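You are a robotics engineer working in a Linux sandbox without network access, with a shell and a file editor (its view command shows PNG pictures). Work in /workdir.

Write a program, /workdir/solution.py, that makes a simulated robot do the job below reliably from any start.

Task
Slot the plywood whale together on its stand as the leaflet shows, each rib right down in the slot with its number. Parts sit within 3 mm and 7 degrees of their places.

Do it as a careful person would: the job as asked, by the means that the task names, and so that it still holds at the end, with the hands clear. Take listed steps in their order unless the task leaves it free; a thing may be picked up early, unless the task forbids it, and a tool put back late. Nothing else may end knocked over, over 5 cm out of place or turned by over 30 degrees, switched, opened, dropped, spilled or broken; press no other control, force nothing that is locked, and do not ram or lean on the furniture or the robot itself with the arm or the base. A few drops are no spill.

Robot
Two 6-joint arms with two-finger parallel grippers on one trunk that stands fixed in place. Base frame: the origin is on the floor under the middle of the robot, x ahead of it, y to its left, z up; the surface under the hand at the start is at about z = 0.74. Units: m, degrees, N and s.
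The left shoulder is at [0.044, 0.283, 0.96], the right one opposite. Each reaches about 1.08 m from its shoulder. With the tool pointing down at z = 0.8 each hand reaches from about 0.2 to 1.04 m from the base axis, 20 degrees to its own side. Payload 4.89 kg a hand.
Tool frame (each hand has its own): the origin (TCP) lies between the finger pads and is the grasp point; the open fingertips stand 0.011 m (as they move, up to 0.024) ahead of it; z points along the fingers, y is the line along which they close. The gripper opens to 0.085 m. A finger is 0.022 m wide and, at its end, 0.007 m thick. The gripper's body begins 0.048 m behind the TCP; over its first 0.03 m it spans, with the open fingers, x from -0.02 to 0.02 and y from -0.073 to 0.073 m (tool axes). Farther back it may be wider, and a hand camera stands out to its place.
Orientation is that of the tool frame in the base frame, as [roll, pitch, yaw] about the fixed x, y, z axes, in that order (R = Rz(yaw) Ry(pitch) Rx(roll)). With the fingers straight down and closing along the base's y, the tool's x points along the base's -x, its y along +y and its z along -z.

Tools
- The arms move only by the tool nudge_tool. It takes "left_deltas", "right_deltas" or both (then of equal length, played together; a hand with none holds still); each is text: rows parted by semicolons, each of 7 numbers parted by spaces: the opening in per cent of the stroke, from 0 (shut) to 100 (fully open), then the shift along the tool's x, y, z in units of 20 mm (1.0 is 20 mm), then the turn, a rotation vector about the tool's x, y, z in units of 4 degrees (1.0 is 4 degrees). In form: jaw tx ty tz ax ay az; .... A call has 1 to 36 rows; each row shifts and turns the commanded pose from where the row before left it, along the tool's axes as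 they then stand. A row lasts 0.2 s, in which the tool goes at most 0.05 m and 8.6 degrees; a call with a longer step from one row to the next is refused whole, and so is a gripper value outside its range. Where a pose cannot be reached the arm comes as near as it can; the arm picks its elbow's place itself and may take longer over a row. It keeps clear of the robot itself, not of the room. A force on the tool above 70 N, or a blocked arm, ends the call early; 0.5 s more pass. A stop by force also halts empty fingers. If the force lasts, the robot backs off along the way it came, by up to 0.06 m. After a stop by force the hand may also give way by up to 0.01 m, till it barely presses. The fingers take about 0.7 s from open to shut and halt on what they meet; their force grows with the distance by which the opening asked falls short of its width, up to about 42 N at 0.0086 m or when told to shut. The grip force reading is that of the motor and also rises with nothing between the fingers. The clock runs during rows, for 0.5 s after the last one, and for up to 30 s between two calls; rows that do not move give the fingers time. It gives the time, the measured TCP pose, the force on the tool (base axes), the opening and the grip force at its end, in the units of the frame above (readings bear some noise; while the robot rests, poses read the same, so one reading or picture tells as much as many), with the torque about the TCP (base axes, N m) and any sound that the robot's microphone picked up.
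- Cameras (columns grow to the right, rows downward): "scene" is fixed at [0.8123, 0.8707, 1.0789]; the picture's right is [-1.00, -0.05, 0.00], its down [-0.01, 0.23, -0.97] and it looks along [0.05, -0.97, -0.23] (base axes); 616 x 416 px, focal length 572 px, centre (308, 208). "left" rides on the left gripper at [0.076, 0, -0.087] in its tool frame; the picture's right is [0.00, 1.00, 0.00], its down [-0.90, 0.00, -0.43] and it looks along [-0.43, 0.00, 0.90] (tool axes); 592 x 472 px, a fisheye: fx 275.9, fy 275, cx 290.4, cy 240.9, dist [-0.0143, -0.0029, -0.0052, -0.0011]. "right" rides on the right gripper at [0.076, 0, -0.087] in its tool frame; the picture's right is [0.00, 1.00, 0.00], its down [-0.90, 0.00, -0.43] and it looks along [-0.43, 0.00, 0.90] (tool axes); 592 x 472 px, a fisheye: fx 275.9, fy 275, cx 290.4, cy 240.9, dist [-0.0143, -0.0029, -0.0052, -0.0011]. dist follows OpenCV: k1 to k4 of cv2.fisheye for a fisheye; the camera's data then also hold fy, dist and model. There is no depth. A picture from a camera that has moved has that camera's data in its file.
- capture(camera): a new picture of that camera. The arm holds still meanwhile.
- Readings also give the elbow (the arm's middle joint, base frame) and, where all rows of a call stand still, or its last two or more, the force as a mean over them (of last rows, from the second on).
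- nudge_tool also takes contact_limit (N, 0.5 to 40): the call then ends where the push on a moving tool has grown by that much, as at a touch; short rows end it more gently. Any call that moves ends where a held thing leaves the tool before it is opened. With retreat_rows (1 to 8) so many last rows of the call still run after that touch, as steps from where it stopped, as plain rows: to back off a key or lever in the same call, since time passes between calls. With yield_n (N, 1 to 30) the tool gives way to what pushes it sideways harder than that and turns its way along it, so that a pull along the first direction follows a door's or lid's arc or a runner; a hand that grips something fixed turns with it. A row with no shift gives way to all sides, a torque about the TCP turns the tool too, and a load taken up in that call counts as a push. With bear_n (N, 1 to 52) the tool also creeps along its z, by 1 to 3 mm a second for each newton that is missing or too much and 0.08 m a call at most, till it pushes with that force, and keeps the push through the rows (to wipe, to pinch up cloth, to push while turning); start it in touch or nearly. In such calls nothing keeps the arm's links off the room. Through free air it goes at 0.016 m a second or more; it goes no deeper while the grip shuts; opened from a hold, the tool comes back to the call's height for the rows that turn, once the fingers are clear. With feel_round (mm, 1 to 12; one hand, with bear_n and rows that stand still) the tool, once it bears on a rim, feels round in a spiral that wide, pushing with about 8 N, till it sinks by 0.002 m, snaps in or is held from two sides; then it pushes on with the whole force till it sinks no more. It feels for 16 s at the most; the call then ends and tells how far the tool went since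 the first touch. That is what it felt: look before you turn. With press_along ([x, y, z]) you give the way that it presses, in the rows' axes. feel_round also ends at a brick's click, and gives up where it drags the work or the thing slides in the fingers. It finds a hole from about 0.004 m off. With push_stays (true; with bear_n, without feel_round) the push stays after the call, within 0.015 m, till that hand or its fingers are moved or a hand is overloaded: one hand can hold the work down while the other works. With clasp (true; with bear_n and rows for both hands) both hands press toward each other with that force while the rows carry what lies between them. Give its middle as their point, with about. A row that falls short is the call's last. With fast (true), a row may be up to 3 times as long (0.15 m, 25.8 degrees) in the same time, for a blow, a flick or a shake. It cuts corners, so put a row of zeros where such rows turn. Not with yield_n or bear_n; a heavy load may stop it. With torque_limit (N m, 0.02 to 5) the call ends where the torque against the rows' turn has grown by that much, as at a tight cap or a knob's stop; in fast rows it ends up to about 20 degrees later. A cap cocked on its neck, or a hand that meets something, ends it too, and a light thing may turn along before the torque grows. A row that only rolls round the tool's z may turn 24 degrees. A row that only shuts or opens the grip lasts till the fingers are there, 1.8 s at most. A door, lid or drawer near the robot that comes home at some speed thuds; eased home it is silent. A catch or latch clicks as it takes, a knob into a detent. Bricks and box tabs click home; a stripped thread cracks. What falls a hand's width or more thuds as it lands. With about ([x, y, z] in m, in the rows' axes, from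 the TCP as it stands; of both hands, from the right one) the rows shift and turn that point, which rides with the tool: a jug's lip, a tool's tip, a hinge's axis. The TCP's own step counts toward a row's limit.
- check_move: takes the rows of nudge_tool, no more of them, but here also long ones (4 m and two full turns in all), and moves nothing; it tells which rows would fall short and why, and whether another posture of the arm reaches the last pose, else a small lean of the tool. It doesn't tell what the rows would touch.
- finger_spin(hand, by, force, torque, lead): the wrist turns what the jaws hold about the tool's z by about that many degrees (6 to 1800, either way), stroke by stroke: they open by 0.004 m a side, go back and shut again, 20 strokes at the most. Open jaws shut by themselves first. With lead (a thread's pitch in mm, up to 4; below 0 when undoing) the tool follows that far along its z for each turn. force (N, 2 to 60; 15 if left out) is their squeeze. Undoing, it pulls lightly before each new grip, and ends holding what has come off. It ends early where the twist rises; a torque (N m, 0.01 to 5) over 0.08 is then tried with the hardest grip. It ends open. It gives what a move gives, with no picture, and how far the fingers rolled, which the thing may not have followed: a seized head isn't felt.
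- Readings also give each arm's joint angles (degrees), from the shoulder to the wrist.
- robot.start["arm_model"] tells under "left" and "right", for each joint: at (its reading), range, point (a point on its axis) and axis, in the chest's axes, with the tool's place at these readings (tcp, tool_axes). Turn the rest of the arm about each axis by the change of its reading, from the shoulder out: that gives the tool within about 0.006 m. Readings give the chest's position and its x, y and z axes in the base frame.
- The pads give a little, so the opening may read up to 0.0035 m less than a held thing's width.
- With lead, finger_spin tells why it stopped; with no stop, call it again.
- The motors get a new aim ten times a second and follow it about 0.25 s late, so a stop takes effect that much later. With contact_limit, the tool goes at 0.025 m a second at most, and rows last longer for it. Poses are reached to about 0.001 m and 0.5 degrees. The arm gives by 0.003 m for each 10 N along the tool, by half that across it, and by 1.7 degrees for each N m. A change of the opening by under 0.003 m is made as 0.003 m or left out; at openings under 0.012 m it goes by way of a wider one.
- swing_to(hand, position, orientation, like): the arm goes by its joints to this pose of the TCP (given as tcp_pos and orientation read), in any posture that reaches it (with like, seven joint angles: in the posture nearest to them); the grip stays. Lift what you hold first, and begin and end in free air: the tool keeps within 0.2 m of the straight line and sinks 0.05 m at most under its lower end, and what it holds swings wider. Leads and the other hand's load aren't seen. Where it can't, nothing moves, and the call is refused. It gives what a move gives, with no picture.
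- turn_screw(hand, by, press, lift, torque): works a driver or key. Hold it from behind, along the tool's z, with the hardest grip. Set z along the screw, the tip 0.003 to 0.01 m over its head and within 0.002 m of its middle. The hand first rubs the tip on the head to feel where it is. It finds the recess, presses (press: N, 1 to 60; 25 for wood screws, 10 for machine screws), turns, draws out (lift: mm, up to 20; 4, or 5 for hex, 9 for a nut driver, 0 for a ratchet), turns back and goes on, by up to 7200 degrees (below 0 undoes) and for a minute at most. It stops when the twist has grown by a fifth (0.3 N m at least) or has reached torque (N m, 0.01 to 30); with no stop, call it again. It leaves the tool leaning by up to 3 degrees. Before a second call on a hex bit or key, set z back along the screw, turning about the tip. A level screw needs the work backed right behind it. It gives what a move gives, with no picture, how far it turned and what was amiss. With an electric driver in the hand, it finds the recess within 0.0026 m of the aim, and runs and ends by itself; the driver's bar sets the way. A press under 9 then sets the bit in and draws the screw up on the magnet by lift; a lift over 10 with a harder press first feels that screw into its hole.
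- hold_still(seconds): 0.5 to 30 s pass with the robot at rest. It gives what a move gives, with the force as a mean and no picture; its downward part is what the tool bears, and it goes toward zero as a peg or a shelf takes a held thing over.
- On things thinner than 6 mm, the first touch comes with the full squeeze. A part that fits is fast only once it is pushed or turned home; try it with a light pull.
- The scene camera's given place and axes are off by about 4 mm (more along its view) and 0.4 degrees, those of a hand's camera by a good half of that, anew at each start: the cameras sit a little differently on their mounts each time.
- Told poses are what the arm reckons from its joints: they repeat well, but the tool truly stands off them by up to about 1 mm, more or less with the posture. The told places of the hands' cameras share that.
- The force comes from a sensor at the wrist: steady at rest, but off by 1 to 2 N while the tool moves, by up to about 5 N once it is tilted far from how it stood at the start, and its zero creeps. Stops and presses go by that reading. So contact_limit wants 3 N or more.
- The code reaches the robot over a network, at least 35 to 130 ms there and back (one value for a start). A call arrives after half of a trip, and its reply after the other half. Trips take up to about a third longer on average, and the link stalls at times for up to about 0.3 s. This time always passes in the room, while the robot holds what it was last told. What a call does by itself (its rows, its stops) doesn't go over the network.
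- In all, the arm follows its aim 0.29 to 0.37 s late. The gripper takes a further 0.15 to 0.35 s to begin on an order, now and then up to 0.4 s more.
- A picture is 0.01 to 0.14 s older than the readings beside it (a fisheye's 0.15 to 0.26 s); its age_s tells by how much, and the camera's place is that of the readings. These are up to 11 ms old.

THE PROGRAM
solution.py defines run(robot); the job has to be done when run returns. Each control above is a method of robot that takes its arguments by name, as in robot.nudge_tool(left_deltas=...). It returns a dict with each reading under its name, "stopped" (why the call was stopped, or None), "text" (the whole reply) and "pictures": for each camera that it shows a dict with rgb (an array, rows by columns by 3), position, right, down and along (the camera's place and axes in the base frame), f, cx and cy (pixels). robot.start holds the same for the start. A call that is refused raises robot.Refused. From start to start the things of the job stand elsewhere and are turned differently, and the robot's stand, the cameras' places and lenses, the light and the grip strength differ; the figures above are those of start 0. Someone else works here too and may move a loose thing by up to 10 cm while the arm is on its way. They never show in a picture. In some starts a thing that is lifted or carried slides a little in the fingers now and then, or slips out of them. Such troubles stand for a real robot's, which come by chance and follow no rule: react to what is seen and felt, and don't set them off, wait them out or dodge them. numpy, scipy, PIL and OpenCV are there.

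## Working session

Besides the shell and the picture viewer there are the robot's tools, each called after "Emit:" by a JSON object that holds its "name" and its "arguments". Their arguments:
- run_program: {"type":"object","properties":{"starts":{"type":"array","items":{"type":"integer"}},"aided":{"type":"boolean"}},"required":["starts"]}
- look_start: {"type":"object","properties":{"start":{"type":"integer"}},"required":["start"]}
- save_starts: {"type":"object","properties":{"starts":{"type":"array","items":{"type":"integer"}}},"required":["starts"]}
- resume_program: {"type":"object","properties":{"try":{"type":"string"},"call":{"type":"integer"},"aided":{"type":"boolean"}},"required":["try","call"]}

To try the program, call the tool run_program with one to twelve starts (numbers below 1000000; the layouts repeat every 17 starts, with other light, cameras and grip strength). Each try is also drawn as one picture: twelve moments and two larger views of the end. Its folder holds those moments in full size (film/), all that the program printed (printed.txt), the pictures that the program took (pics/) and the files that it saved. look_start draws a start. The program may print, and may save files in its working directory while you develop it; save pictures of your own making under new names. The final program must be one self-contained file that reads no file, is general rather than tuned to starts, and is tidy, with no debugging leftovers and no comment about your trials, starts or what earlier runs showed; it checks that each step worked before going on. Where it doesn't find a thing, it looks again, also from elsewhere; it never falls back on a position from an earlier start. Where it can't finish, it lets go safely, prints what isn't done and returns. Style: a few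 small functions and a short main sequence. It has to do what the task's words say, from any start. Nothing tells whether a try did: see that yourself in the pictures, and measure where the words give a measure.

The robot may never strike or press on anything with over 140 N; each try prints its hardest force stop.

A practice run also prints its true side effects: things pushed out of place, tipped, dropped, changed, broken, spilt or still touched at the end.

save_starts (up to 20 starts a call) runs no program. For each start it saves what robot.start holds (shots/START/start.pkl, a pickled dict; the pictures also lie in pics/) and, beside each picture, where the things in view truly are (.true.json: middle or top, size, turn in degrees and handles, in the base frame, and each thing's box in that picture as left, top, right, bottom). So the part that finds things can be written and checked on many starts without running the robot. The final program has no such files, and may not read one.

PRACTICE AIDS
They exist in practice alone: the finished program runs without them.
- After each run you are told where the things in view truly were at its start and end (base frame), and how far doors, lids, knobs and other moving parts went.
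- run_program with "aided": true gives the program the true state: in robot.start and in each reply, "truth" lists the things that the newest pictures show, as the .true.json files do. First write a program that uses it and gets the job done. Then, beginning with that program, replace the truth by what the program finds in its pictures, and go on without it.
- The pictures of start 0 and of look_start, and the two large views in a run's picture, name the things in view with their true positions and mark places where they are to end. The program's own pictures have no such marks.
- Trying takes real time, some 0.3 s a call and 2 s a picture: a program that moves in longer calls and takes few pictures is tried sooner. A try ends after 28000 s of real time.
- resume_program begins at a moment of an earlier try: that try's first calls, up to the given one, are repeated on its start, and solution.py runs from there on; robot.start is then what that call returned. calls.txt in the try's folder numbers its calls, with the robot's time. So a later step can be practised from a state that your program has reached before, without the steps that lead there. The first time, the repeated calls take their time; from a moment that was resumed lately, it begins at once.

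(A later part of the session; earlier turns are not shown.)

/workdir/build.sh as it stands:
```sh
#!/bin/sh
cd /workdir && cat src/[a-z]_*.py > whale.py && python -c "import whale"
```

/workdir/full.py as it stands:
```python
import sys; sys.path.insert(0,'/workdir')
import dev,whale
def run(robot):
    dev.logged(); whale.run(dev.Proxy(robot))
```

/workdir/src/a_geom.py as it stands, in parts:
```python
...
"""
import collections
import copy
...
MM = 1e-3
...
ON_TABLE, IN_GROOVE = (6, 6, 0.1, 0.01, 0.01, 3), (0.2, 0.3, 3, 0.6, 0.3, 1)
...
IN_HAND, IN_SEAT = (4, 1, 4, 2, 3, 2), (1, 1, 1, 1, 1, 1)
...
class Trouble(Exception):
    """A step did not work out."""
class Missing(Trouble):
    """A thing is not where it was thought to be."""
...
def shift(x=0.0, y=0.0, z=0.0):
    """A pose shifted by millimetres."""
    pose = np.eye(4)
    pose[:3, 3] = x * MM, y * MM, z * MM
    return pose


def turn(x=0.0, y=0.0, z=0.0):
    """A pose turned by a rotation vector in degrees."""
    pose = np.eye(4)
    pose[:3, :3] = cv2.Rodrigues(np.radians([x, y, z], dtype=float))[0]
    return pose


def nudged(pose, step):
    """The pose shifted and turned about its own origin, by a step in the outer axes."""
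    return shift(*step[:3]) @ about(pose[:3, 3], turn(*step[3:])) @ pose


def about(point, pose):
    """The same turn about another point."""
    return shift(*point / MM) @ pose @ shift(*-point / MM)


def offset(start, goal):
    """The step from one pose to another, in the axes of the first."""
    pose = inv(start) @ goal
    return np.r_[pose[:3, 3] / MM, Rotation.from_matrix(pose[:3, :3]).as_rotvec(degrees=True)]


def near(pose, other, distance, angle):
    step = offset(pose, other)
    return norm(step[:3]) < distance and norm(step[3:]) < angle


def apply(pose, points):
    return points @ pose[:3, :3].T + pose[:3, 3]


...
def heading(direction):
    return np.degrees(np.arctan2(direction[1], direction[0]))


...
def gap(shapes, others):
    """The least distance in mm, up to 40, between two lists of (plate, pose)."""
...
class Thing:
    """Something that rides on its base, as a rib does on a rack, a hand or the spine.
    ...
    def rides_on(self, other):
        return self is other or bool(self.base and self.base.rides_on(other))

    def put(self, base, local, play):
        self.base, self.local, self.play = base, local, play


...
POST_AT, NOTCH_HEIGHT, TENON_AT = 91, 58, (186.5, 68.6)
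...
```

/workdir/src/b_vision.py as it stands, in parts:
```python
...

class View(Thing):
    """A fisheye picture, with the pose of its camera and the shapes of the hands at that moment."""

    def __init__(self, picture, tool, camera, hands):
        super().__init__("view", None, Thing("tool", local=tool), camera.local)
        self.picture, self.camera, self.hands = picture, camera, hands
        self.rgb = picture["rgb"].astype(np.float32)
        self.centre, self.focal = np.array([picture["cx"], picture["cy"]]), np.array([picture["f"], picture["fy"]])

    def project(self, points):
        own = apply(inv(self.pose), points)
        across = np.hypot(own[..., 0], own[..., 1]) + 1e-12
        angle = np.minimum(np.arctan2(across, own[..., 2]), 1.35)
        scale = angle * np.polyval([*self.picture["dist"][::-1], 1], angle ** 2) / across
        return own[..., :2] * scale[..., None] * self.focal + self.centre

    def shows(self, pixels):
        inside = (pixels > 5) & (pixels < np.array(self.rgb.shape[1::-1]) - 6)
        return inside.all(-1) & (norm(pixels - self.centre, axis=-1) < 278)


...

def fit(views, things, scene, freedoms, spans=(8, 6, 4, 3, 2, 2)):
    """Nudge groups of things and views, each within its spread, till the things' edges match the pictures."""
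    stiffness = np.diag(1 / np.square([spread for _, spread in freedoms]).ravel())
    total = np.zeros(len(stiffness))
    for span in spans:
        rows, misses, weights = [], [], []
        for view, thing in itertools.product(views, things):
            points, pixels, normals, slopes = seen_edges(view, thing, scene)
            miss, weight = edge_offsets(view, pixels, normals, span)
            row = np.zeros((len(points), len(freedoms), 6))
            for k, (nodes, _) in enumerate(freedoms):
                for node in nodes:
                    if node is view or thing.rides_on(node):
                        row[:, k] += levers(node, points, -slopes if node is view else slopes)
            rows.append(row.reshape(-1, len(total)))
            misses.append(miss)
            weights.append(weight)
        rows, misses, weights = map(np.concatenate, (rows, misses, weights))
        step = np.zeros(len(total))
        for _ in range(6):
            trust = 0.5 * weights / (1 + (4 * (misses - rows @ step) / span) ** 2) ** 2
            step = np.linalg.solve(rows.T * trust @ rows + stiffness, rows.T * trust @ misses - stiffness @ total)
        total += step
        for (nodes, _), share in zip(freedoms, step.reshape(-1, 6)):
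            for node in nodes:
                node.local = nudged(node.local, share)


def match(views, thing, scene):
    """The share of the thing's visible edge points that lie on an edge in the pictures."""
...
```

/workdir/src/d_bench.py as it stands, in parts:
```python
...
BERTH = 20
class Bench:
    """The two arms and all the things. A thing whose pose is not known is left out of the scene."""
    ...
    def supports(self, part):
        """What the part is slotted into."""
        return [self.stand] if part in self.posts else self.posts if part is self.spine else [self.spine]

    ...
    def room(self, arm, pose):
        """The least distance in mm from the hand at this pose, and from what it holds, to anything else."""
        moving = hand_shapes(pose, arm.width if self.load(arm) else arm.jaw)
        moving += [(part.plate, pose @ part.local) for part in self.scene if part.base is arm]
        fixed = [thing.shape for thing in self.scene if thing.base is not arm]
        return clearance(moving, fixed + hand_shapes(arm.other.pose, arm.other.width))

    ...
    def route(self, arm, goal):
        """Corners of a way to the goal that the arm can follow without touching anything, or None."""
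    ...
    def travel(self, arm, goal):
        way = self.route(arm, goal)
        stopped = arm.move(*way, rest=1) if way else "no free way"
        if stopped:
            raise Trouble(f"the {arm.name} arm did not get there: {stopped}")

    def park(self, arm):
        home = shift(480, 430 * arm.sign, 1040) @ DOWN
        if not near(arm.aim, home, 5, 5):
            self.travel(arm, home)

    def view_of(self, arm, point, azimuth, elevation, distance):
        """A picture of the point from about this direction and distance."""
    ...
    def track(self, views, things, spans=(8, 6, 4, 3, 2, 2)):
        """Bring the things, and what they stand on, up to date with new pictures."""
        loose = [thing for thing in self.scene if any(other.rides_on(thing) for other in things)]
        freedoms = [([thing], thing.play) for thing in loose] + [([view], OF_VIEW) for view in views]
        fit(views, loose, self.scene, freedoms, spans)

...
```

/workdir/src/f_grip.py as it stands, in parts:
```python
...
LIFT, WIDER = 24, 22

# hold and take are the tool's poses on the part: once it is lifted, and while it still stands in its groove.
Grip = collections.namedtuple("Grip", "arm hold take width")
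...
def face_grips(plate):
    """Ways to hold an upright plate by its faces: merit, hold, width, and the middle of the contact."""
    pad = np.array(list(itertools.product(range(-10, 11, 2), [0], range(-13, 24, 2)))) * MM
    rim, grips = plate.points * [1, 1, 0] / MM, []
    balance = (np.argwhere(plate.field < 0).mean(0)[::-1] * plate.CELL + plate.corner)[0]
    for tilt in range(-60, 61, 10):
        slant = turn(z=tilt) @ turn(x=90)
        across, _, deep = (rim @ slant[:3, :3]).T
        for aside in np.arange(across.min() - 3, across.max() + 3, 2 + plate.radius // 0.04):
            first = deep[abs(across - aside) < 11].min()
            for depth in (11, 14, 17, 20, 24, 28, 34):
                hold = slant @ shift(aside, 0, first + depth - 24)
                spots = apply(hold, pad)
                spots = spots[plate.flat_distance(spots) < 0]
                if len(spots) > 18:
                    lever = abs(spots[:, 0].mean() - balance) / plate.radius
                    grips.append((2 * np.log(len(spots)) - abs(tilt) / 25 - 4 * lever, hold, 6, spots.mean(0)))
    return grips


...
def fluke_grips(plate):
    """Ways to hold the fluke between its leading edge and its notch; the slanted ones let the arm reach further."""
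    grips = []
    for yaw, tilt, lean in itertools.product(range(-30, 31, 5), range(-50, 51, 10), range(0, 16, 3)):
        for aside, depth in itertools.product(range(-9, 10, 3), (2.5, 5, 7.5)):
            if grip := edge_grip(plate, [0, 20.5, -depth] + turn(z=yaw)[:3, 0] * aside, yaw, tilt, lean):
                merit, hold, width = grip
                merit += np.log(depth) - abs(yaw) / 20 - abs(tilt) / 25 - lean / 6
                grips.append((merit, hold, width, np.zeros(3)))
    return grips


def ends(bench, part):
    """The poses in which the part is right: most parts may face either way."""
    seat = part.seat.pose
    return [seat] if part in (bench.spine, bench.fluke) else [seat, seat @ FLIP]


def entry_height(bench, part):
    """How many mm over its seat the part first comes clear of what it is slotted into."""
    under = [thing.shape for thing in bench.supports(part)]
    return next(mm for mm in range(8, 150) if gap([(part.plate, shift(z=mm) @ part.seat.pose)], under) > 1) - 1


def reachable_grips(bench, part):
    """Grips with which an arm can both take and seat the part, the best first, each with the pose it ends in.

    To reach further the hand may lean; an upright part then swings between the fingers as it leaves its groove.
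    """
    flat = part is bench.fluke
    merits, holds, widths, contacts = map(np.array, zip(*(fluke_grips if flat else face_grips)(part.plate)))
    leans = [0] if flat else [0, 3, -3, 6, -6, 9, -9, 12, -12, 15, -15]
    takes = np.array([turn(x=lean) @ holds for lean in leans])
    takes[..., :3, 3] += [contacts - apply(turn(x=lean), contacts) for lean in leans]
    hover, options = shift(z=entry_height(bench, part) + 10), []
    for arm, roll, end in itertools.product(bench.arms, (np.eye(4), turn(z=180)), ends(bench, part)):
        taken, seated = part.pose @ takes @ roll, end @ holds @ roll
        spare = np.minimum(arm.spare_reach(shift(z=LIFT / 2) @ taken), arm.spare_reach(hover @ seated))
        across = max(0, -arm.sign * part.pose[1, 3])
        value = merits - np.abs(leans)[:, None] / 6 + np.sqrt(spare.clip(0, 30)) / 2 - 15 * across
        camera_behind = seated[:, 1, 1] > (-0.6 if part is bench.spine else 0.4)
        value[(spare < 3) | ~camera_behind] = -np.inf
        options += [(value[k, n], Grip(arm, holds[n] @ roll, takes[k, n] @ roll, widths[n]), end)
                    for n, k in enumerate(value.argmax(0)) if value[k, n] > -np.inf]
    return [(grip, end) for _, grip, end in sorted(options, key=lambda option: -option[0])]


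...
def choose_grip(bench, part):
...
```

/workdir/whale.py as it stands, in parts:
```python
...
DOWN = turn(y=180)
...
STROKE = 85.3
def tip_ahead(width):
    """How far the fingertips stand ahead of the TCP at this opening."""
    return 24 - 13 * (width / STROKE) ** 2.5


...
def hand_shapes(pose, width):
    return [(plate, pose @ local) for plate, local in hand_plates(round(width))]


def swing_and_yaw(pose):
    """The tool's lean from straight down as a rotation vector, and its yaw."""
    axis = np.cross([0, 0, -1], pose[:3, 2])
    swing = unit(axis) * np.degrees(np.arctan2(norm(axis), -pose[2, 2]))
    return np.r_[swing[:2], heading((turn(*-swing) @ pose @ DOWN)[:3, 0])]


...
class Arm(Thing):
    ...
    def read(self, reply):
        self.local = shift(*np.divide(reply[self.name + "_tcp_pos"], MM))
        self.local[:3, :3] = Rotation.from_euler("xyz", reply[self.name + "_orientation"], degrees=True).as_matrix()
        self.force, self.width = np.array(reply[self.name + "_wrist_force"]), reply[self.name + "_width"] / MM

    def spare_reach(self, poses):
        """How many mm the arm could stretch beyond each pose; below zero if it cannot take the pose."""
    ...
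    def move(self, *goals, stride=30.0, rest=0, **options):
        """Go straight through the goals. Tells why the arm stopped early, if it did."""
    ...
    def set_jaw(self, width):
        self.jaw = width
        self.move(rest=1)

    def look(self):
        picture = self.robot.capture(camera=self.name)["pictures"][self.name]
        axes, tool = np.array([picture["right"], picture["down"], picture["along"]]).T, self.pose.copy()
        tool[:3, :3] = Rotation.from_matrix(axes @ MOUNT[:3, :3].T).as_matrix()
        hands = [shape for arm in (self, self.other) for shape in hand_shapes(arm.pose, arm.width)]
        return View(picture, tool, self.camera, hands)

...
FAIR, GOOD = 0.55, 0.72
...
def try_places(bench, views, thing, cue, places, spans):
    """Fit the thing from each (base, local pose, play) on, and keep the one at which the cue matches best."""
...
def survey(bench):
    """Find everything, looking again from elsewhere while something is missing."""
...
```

```bash
cd /workdir; python - <<'E'
def sub(p,a,b,n=1):
    s=open(p).read();assert s.count(a)>=1,(p,a);open(p,'w').write(s.replace(a,b))
F='src/f_grip.py'
sub(F,'''the slanted ones let the arm reach further."""
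''','''the slanted ones let the arm reach further.

    Where the near finger would come down on a rail of the cradle, the far one first draws the fluke toward it.
    """
''')
sub(F,"                grips.append((merit, hold, width, np.zeros(3)))","                drawn = shift(*turn(z=yaw)[:3, 1] * (-7 if abs(yaw) > 15 else 0))\n                grips.append((merit, hold, drawn @ hold, width, np.zeros(3)))")
sub(F,"hold, 6, spots","hold, hold, 6, spots");sub(F,"merit, hold, width, and","merit, hold, take, width, and");sub(F,"holds, widths","holds, starts, widths");sub(F,"@ holds for","@ starts for")
sub(F,"once it is lifted, and while it still stands in its groove.","once it is lifted, and as the fingers begin to close.")
sub(F,"range(0, 16, 3))","range(0, 13, 3))")
E
./build.sh; python t7.py | grep -E "^(2|4|8|11|12|16) "
cat > src/g_job.py <<'E'


# ---------------------------------------------------------------- picking

SEEN = 0.45
FINE = (4, 3, 2, 2)
FINGERTIPS = np.array([[0, 0, 20 * MM]])
SLIDES = [(x, 0, z, 0, angle, 0) for angle in (0, 10, -10, 20, -20) for x, z in ((0, 0), (7, 0), (-7, 0), (0, 7))][1:]


def steer(arm, goal, points=FINGERTIPS, tolerance=0.8):
    """Bring the tool to a pose, correcting till these points of the tool frame are there within tolerance mm."""
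    for _ in range(5):
        there, here = apply(goal, points), apply(arm.pose, points)
        twist = Rotation.from_matrix(goal[:3, :3] @ arm.pose[:3, :3].T).as_rotvec(degrees=True)
        if norm((there - here)[:, :2], axis=1).max() < tolerance * MM and near(arm.pose, goal, 1.5, 0.7):
            return
        twist *= abs(twist) > (0.35, 0.35, 0.15 if len(points) > 1 else 0.35)
        step = shift(*(there - here).mean(0) / MM) @ about(here.mean(0), turn(*twist))
        if arm.move(step @ arm.aim, stride=8, rest=1):
            raise Trouble(f"the {arm.name} hand was held up")


def confirm(bench, views, things, spans=WIDE, guesses=()):
    """Measure things anew. The first may have shifted by one of the guesses; if one has gone, nothing changes."""
    before, first = {thing: thing.local for thing in bench.scene}, things[0]
    bench.track(views, things, spans)
    if guesses and match(views, first, bench.scene) < GOOD:
        poses = [first.local, *(nudged(before[first], guess) for guess in guesses)]
        try_places(bench, views, first, first, [(first.base, pose, first.play) for pose in poses], spans)
    for thing in things:
        if match(views, thing, bench.scene) < SEEN:
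            for other, local in before.items():
                other.local = local
            raise Missing(f"the {thing.name} is not where it was")


def grasp(arm, pose, width):
    """Go in along the fingers and close them. Tells if they hold something of this width."""
    start = arm.aim
    arm.move(pose @ inv(arm.pose) @ start, stride=8, contact_limit=8)
    if near(arm.pose, pose, 4, 2):
        steer(arm, pose)
        opening = arm.jaw
        arm.set_jaw(0)
        if abs(arm.width - width) < 3.5:
            return True
        arm.set_jaw(opening)
    arm.move(start, stride=8)
    return False


def pick(bench, part):
    arm = bench.left if part.pose[1, 3] > 0 else bench.right
    bench.park(arm.other)
    facing = heading(part.pose[:3, 2] * np.sign(part.pose[0, 2])) if part is not bench.fluke else 0
    view = bench.view_of(arm, part.middle, facing, 50, 150 + 900 * part.plate.radius)
    confirm(bench, [view], [part])
    arm, hold, take, width = choose_grip(bench, part)
    bench.park(arm.other)
    arm.jaw = min(width + WIDER, STROKE)
    before = next(take @ shift(z=-mm) for mm in range(20, 120, 4)
                  if gap(hand_shapes(take @ shift(z=-mm), 0), [(part.plate, np.eye(4))]) > 15)
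    bench.travel(arm, part.pose @ before)
    close = arm.look()
    confirm(bench, [view, close], [part], FINE)
    if match([close], part, bench.scene) < SEEN:
        raise Missing("it has been moved")
    steer(arm, part.pose @ before)
    if not grasp(arm, part.pose @ take, width):
        raise Trouble("the fingers did not get hold of it")
    part.home = Thing("home", None, part.base, part.local)
    part.put(arm, inv(hold), IN_HAND)
    if arm.move(shift(z=LIFT) @ arm.aim, stride=6):
        raise Trouble("it did not come up")


# ---------------------------------------------------------------- slotting in

def seat_of(bench, part):
    """The part's seat, the way round that the part now is."""
    return min(ends(bench, part), key=lambda end: norm(offset(end, part.pose)[3:]))


def height_over(seat, part):
    return (part.pose[2, 3] - seat[2, 3]) / MM


def joints(bench, part):
    """The points of the part that meet its supports first."""
    if part is bench.spine:
        return np.array([[-POST_AT * MM, 0, 0], [POST_AT * MM, 0, 0]])
    return np.array([[0, 0 if part is bench.fluke else part.plate.low[1], 0]])


def safe_push(bench, part):
    """The force in N that the part may be pressed with: pressing beyond the posts would tip the whale."""
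    overhang = abs((inv(bench.stand.pose) @ part.seat.pose)[0, 3]) / MM - POST_AT
    return 250 / max(overhang, 10)


def watch(bench, arm, part):
    """A picture of the part's face and its seat."""
    own = -45 * arm.sign
    facing = (heading(part.seat.pose[:3, 1 if part is bench.fluke else 2]) - own + 90) % 180 - 90 + own
    point = part.seat.pose[:3, 3] + [0, 0, 0.03]
    return bench.view_of(arm, point, facing + np.clip(own - facing, -20, 20), 30, 200 + 600 * part.plate.radius)


def lower(arm, part, seat, height):
    """Lower the part by feel to this height over its seat. Tells if it got there."""
    while (start := height_over(seat, part)) > height + 0.8:
        arm.move(shift(z=height - start - 0.5) @ arm.aim, stride=2, contact_limit=5)
        if height_over(seat, part) > start - 0.7:
            return False
    return True


def feel_way_in(arm):
    arm.move(rest=3, bear_n=6, feel_round=3, press_along=(-arm.pose[2, :3]).tolist())
    arm.aim = arm.pose


def press(arm, depth, most):
    """Push down in short steps till the tool stops sinking about depth mm lower, then ease off."""
    slack, weight = arm.aim[2, 3] - arm.pose[2, 3], arm.force[2]
    bottom, last = arm.pose[2, 3] - depth * MM, np.inf
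    while arm.force[2] - weight < most:
        height = (arm.pose[2, 3] - bottom) / MM
        if height < -1 or height < 1.2 and last - height < 0.25:
            break
        last = height
        if arm.move(shift(z=-2.5) @ arm.aim, stride=2.5, rest=2):
            break
    arm.move(shift(z=(arm.pose[2, 3] + slack - arm.aim[2, 3]) / MM) @ arm.aim, stride=5)


@contextlib.contextmanager
def fingers_over(bench, arm, part, joint):
    """Hold the fingertips just over the top of the part at one of its joints; they straddle the fluke's tenon."""
    rim, middle = apply(part.pose, part.plate.points), apply(part.pose, joint)
    top = shift(*middle[:2] / MM, rim[norm((rim - middle)[:, :2], axis=1) < 9 * MM, 2].max() / MM + 4)
    arm.jaw = 24 if part is bench.fluke else 0
    poses = [top @ turn(z=heading(bench.stand.pose[:3, 0]) + yaw) @ DOWN @ shift(z=-tip_ahead(arm.jaw))
             for yaw in (0, 90, 180)]
    pose = next((pose for pose in poses if bench.room(arm, pose) > 1 and bench.route(arm, shift(z=45) @ pose)), None)
    if pose is None:
        raise Trouble(f"the {arm.name} hand cannot get at the {part.name}")
    bench.travel(arm, shift(z=45) @ pose)
    arm.move(pose, stride=10, rest=1)
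    try:
        yield
    finally:
        arm.move(shift(z=60) @ arm.aim, stride=10, rest=1)
        arm.aim, arm.jaw = arm.pose, STROKE


def insert(bench, arm, part):
    """Slot the part in from just over its seat, or else lift it clear again."""
    seat, entry = seat_of(bench, part), entry_height(bench, part)
    steer(arm, shift(z=entry + 2) @ seat @ inv(part.local), apply(part.local, joints(bench, part)), 0.45)
    if not lower(arm, part, seat, entry - 7) and part in (bench.fluke, *bench.posts):
        feel_way_in(arm)
    if height_over(seat, part) < entry - 6:
        lower(arm, part, seat, 4)
        press(arm, height_over(seat, part), safe_push(bench, part))
    if height_over(seat, part) > 2:
        arm.move(shift(z=entry + 8 - height_over(seat, part)) @ arm.aim, stride=4, rest=1)
        raise Trouble("it did not go in")


def release(arm, part, base):
    pose = part.pose
    arm.set_jaw(min(arm.width + 8, STROKE))
    part.put(base, inv(base.pose) @ pose, IN_SEAT)
    arm.move(arm.aim @ shift(z=-55), stride=10)
    arm.jaw = STROKE


def carry(bench, arm, part):
    """Bring the part over its seat, high enough to clear the whale if the arm reaches that."""
    end = min(ends(bench, part), key=lambda end: abs(swing_and_yaw(end @ inv(part.local))[2]))
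    top = max(apply(thing.pose, thing.plate.points)[:, 2].max() for thing in bench.scene if thing.rides_on(bench.stand))
    entry, clear = entry_height(bench, part), (top - apply(end, part.plate.points)[:, 2].min()) / MM + 10
    hovers = [shift(z=height) @ end @ inv(part.local) for height in np.linspace(max(clear, entry + 20), entry + 8, 5)]
    hover = next((hover for hover in hovers if arm.spare_reach(hover) > 5), hovers[-1])
    if bench.room(arm, arm.pose) < BERTH and norm((hover - arm.pose)[:2, 3]) < 15 * MM:
        steer(arm, hover, tolerance=3)
    else:
        bench.travel(arm, hover)


def place(bench, part):
    arm, things = part.base, [part, *bench.supports(part)]
    carry(bench, arm, part)
    confirm(bench, [watch(bench, arm.other, part), arm.look()], things, guesses=SLIDES)
    steer(arm, shift(z=entry_height(bench, part) + 5) @ seat_of(bench, part) @ inv(part.local), tolerance=3)
    confirm(bench, [arm.other.look(), arm.look()], things, FINE)
    with contextlib.ExitStack() as other_hand:
        if part is bench.fluke:
            other_hand.enter_context(fingers_over(bench, arm.other, bench.ribs[2], np.zeros(3)))
            arm.other.move(rest=5, bear_n=20, push_stays=True)
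        insert(bench, arm, part)
        release(arm, part, part.seat)
    return [watch(bench, arm.other, part) if part is bench.fluke else arm.other.look(), arm.look()]


def is_down(bench, views, part):
    """If the pictures show the part right down in its seat."""
    up = part.seat.pose[2, :3]
    confirm(bench, views, [part, *bench.supports(part)], guesses=[(*up * mm, 0, 0, 0) for mm in (6, 12, 20)])
    return near(part.pose, seat_of(bench, part), 2, 4)


def push_home(bench, part):
    arm = bench.left if part.pose[1, 3] > 0 else bench.right
    bench.park(arm.other)
    for joint in joints(bench, part):
        depth = (apply(part.pose, joint) - apply(seat_of(bench, part), joint))[2] / MM
        with fingers_over(bench, arm, part, joint):
            press(arm, depth + 4, safe_push(bench, part))


# ---------------------------------------------------------------- the job

def fit_in(bench, part):
    """Get one part right down in its seat, from wherever it is, and see that it is."""
    for _ in range(8):
        try:
            if not part.known:
                raise Missing("it is nowhere to be seen")
            if part.base not in (part.seat, *bench.arms):
                pick(bench, part)
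            views = place(bench, part) if part.base in bench.arms else [watch(bench, arm, part) for arm in bench.arms]
            if is_down(bench, views, part):
                return
            push_home(bench, part)
        except Trouble as trouble:
            print(f"{part.name}: {trouble}")
            if part.base in bench.arms:
                part.base.set_jaw(0)
                if part.base.width < 3:
                    part.put(None, None, ON_TABLE)
            if isinstance(trouble, Missing) or not part.known:
                survey(bench)
    raise Trouble(f"the {part.name} could not be fitted")


def run(robot):
    bench = Bench(robot)
    try:
        survey(bench)
        for post, socket in zip(sorted(bench.posts, key=lambda post: -post.pose[1, 3]), bench.sockets):
            post.seat = socket
        for part in bench.parts:
            fit_in(bench, part)
    except Trouble as trouble:
        print("stopped:", trouble)
    for arm in bench.arms:
        bench.park(arm)
E
sed -i 's/^import collections$/import collections\nimport contextlib/' src/a_geom.py
sed -i 's/spans=(8, 6, 4, 3, 2, 2)/spans=WIDE/' src/b_vision.py src/d_bench.py
sed -i 's/^class View(Thing):/WIDE, FINE = (8, 6, 4, 3, 2, 2), (4, 3, 2, 2)\n\n\nclass View(Thing):/' src/b_vision.py; sed -i '/^FINE = /d' src/g_job.py; ./build.sh
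```

```text
2 2737 right yaw,lean,tilt [175.  -0. -40.] w 45.7 spare 25 [-10.     2.83  -0.43] 1.1s
4 2737 right yaw,lean,tilt [-150.   -6.   30.] w 41.7 spare 11 [23.6  10.68 -4.1 ] 1.1s
8 2737 right yaw,lean,tilt [160.   0. -30.] w 43.2 spare 23 [-18.46   6.4   -2.  ] 1.1s
11 2737 right yaw,lean,tilt [-150.   -9.   30.] w 41.5 spare 5 [26.08 12.38 -5.11] 1.1s
12 2737 right yaw,lean,tilt [150.  -6. -40.] w 41.7 spare 21 [-25.33  11.48  -2.54] 1.1s
16 2737 right yaw,lean,tilt [170.   0. -30.] w 45.3 spare 28 [-12.64   3.68  -2.  ] 1.1s
```

```bash
cd /workdir; ls; wc -l src/*.py dev.py full.py; cat build.sh; cat src/a_geom.py
```

```text
__pycache__
ba.py
body.py
build.sh
cal4.pkl
cal_008.pkl
cal_011.pkl
cal_s18.pkl
cal_s19.pkl
cal_s20.pkl
cal_s21.pkl
cal_s22.pkl
cal_s23.pkl
cal_s24.pkl
cal_s25.pkl
col.py
core.py
det.py
dev.py
fit.py
full.py
kin.py
leaf.py
m.py
models.py
mot.py
o1.txt
o2.txt
old
pics
reach.py
reach2.py
rect.py
ref.py
runs
shape.py
shape2.py
shots
solution.py
spine.pkl
src
start0
t1.py
t2.py
t3.py
t4.py
t5.py
t6.py
t7.py
t8.py
top.py
tr.py
v
whale.py
  258 src/a_geom.py
  123 src/b_vision.py
  110 src/c_arm.py
  110 src/d_bench.py
  156 src/e_find.py
  117 src/f_grip.py
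  259 src/g_job.py
  170 dev.py
    4 full.py
 1307 total
#!/bin/sh
cd /workdir && cat src/[a-z]_*.py > whale.py && python -c "import whale"
"""Slot the plywood whale together on its stand.

Every thing is modelled as a flat outline with a thickness. The hand cameras find the things by colour and
then fit these models to the edges in their pictures. One hand carries a part over its place, both cameras
measure part and place together, and the part is lowered by feel. Poses are 4 x 4 matrices in metres;
outlines and small steps are in millimetres and degrees.
"""
import collections
import contextlib
import copy
import functools
import itertools

import cv2
import numpy as np
from numpy.linalg import inv, norm
from scipy.ndimage import gaussian_filter1d
from scipy.spatial.transform import Rotation

MM = 1e-3
TABLE = 0.74
ON_TABLE, IN_GROOVE = (6, 6, 0.1, 0.01, 0.01, 3), (0.2, 0.3, 3, 0.6, 0.3, 1)
IN_HOLDER, IN_CRADLE = (0.3, 1, 3, 1, 0.3, 1), (2, 0.1, 2, 0.1, 2, 0.1)
IN_HAND, IN_SEAT = (4, 1, 4, 2, 3, 2), (1, 1, 1, 1, 1, 1)
OF_MOUNT, OF_VIEW = (3, 3, 3, 0.4, 0.4, 0.4), (0.4, 0.4, 0.4, 0.08, 0.08, 0.08)


class Trouble(Exception):
    """A step did not work out."""


class Missing(Trouble):
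    """A thing is not where it was thought to be."""


# ---------------------------------------------------------------- poses

def shift(x=0.0, y=0.0, z=0.0):
    """A pose shifted by millimetres."""
    pose = np.eye(4)
    pose[:3, 3] = x * MM, y * MM, z * MM
    return pose


def turn(x=0.0, y=0.0, z=0.0):
    """A pose turned by a rotation vector in degrees."""
    pose = np.eye(4)
    pose[:3, :3] = cv2.Rodrigues(np.radians([x, y, z], dtype=float))[0]
    return pose


def nudged(pose, step):
    """The pose shifted and turned about its own origin, by a step in the outer axes."""
    return shift(*step[:3]) @ about(pose[:3, 3], turn(*step[3:])) @ pose


def about(point, pose):
    """The same turn about another point."""
    return shift(*point / MM) @ pose @ shift(*-point / MM)


def offset(start, goal):
    """The step from one pose to another, in the axes of the first."""
    pose = inv(start) @ goal
    return np.r_[pose[:3, 3] / MM, Rotation.from_matrix(pose[:3, :3]).as_rotvec(degrees=True)]


def near(pose, other, distance, angle):
    step = offset(pose, other)
    return norm(step[:3]) < distance and norm(step[3:]) < angle


def apply(pose, points):
    return points @ pose[:3, :3].T + pose[:3, 3]


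def unit(vectors):
    return vectors / (norm(vectors, axis=-1, keepdims=True) + 1e-12)


def heading(direction):
    return np.degrees(np.arctan2(direction[1], direction[0]))


# ---------------------------------------------------------------- shapes

class Plate:
    """An outline in the x-y plane, with holes, drawn out to both sides along z."""

    CELL, RIM = 0.25 * MM, 40 * MM

    def __init__(self, outline, thick=6.0, holes=(), creases=False, spacing=2.0):
        loops = [np.array(loop, float) * MM for loop in (outline, *holes)]
        self.half = thick * MM / 2
        self.low, self.high = np.r_[loops[0].min(0), -self.half], np.r_[loops[0].max(0), self.half]
        self.centre, self.radius = (self.low + self.high) / 2, norm(self.high - self.low) / 2
        self.corner = self.low[:2] - self.RIM
        mask = np.zeros(((self.high - self.low + 2 * self.RIM)[1::-1] / self.CELL).astype(int), np.uint8)
        cv2.fillPoly(mask, [np.int32((loop - self.corner) / self.CELL * 16) for loop in loops], 1, shift=4)
        self.field = (cv2.distanceTransform(1 - mask, cv2.DIST_L2, 5)
                      - cv2.distanceTransform(mask, cv2.DIST_L2, 5)) * self.CELL
        rows = list(self.edges(loops[0], 1, creases, spacing * MM))
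        rows += [row for loop in loops[1:] for row in self.edges(loop, -1, True, MM)]
        self.points, self.along, self.face_a, self.face_b, self.crease = map(np.array, zip(*rows))

    def edges(self, loop, sense, creases, spacing):
        """Edge points: place, direction, the two faces' normals, and if the edge shows between those faces."""
        z = np.array([0, 0, 1.0])
        loop = np.c_[loop, np.zeros(len(loop))]
        sides = np.roll(loop, -1, 0) - loop
        outward = np.cross(unit(sides), z) * sense * np.sign(np.cross(loop, sides)[:, 2].sum())

        def shares(length):
            count = int(np.ceil(length / spacing))
            return (np.arange(count) + 0.5) / count

        for k, (corner, side) in enumerate(zip(loop, sides)):
            for share, face in itertools.product(shares(norm(side)), (z, -z)):
                yield corner + share * side + face * self.half, unit(side), face, outward[k], creases
            if outward[k - 1] @ side < 0:
                sharp = creases and outward[k - 1] @ outward[k] < 0.5
                for share in shares(2 * self.half):
                    yield corner + z * self.half * (2 * share - 1), z, outward[k - 1], outward[k], sharp

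    def flat_distance(self, points):
        """How far points lie outside the outline; below zero inside it."""
        cells = ((points[..., :2] - self.corner) / self.CELL + 0.5).astype(int)
        rows, columns = self.field.shape
        return self.field[cells[..., 1].clip(0, rows - 1), cells[..., 0].clip(0, columns - 1)]

    def distance(self, points):
        flat, deep = self.flat_distance(points), abs(points[..., 2]) - self.half
        return np.where((flat > 0) & (deep > 0), np.hypot(flat, deep), np.maximum(flat, deep))

    def hit(self, eye, rays):
        """How far each ray goes till it enters the plate; infinite if it misses."""
        ends = (np.array([self.low, self.high])[:, None] - eye) / (rays + 1e-12)
        enter, leave = np.maximum(ends.min(0).max(1), 30 * MM), ends.max(0).min(1)
        depth = np.full(len(rays), np.inf)
        through = np.flatnonzero(leave > enter)
        if len(through):
            steps = enter[through, None] + (leave - enter)[through, None] * np.linspace(0.001, 0.999, 32)
            inside = self.flat_distance(eye + steps[..., None] * rays[through, None]) < 0
            depth[through] = np.where(inside, steps, np.inf).min(1)
        return depth


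def gap(shapes, others):
    """The least distance in mm, up to 40, between two lists of (plate, pose)."""
    least = Plate.RIM
    for (a, pose_a), (b, pose_b) in itertools.product(shapes, others):
        if norm(apply(pose_a, a.centre) - apply(pose_b, b.centre)) - a.radius - b.radius < least:
            relative = inv(pose_a) @ pose_b
            least = min(least, a.distance(apply(relative, b.points)).min(),
                        b.distance(apply(inv(relative), a.points)).min())
    return least / MM


def clearance(shapes, others):
    """The same, with the table top counted among the others."""
    return min(gap(shapes, others), *((apply(pose, plate.points)[:, 2].min() - TABLE) / MM for plate, pose in shapes))


class Thing:
    """Something that rides on its base, as a rib does on a rack, a hand or the spine.

    Its play tells how far it may be off its local pose, along and about the axes of the base. Its rest is
    how it lies on the table, its seat is where it belongs in the whale, and its home is where it was taken from.
    """

    def __init__(self, name, plate=None, base=None, local=None, colour="ply lit", rest=shift(z=3)):
        self.name, self.plate, self.base, self.local, self.play = name, plate, base, local, ON_TABLE
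        self.colour, self.rest, self.seat, self.home = colour, rest, None, None

    @property
    def known(self):
        return self.local is not None and (self.base is None or self.base.known)

    @property
    def pose(self):
        return self.base.pose @ self.local if self.base else self.local

    @property
    def shape(self):
        return self.plate, self.pose

    @property
    def middle(self):
        return apply(self.pose, self.plate.centre)

    def rides_on(self, other):
        return self is other or bool(self.base and self.base.rides_on(other))

    def put(self, base, local, play):
        self.base, self.local, self.play = base, local, play


# ---------------------------------------------------------------- the kit's outlines

def mirrored(half):
    return [*half, *[(-x, y) for x, y in half[::-1] if x]]


def box(left, right, bottom, top):
    return [(left, bottom), (right, bottom), (right, top), (left, top)]


def slot(x, end, first, second):
    """A slot for 6 mm ply with a chamfered mouth, whose lips lie at the heights first and second."""
    way = np.sign(first - end)
    neck = way * min(way * first, way * second) - way * 4.8
    return [(x + way * dx, y) for dx, y in
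            ((5.1, first), (3.15, neck), (3.15, end), (-3.15, end), (-3.15, neck), (-5.1, second))]


def rib_outline(width, height):
    """The origin is the end of the slot."""
    angles = np.radians(np.arange(-90, 91, 6))
    xs = width / 2 * np.cos(angles).clip(1e-9) ** 0.84
    ys = height * (0.535 * np.sign(angles) * abs(np.sin(angles)) ** 0.84 - 0.035)
    bottom = -height / 2
    return mirrored([(3.15, 0), (3.15, bottom + 4.5), (5.2, bottom), (max(np.interp(bottom, ys, xs), 5.5), bottom),
                     *[(x, y) for x, y in zip(xs[:-1], ys) if y > bottom + 0.3 and x > 6], (0, -bottom)])


def stand_outline():
    angles = np.radians(np.arange(0, 91, 15))
    corner = np.c_[115 + 20 * np.cos(angles), 32 + 20 * np.sin(angles)]
    return np.r_[corner, corner[::-1] * [-1, 1], -corner, corner[::-1] * [1, -1]]


def grooved(half_width, grooves):
    """The section of a rack; the origin is on the floor of the grooves."""
    cuts = [(x + dx, y) for x in grooves[::-1] for dx, y in ((3.3, 14), (3.3, 0), (-3.3, 0), (-3.3, 14))]
    return [(-half_width, -6), (half_width, -6), (half_width, 14), *cuts, (-half_width, 14)]


RIB_SIZES = [(96, 94), (89, 90), (81.5, 85), (74, 78), (67, 71), (60, 64), (53, 58), (46, 51), (39, 44), (32, 37)]
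# The spine's slots from the head on, the spout's first: place, end, and the heights of the two lips.
SLOTS = [(-131.5, 44.0, 64.0, 61.0), (-103.6, 18.0, 63.5, 64.7), (-77.5, 16.4, 59.2, 60.8), (-51.5, 13.6, 54.1, 56.0),
         (-25.5, 10.6, 48.1, 50.4), (0.5, 8.2, 42.1, 44.4), (26.5, 6.9, 37.6, 39.1), (52.5, 7.2, 34.7, 35.6),
         (78.5, 9.8, 34.3, 34.6), (104.5, 14.4, 35.7, 35.3), (130.5, 20.8, 38.9, 37.9)]
POST_AT, NOTCH_HEIGHT, TENON_AT = 91, 58, (186.5, 68.6)
SPINE = [(-168.4, 19.4), (-167.1, 4.8), (-163.1, -7.6), (-154.1, -18.8), (-144.9, -24.6), (-130.4, -27.6),
         *slot(-POST_AT, 0, -27.6, -27.6), (-20.6, -27.5), (19, -25.3), (48.5, -21.3), (68.9, -16.8),
         *slot(POST_AT, 0, -11.9, -9), (117.4, -1.5), (138.2, 7), (156.6, 15.6), (175.6, 27.4), (188.1, 39.2),
         (197.6, 52.6), (201, 66.3), (201, 68.6), (195.5, 68.6), (195.5, 78.8), (193.5, 82.8), (179.5, 82.8),
         (177.5, 78.8), (177.5, 68.6), (171.5, 68.6), (167.9, 60.1), (162.8, 53.4), (154.5, 47.4), (144.5, 42.5),
         *[point for cut in SLOTS[::-1] for point in slot(*cut)], (-146.1, 56.9), (-155.8, 49.7), (-163.4, 39.6),
         (-166.8, 29)]
POST = mirrored([(12, -15), (12, 0), (23, 0), (23, 5), (16, 21), (14, 66), (12, 70), (5, 70), (3.15, 65), (3.15, 57)])
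SPOUT = mirrored([(3.15, 0), (3.15, -8.3), (5.3, -12.9), (11.8, -12.9), (11, 13), (11.4, 19.7), (12.4, 24.1),
                  (14.9, 26.5), (19, 27.6), (21.4, 27.1), (24.3, 24.3), (25.8, 24.2), (27.9, 27.8), (27.9, 33.1),
                  (25, 38.4), (21.1, 41.5), (18.5, 41.7), (12.3, 39.9), (10, 40.1), (7, 47), (0, 53)])
FLUKE = mirrored([(0, -21), (10, -19.8), (20, -15.7), (30, -10), (40, -1), (48, 10), (53, 20), (56, 37), (45, 32),
                  (34, 29), (20, 28), (12, 26.3), (0, 20.5)])
CRADLE = mirrored([(33, 0), (33, 14), (24, 14), (24, 4.5)])
GROOVES = (-75, 0, 75)
```

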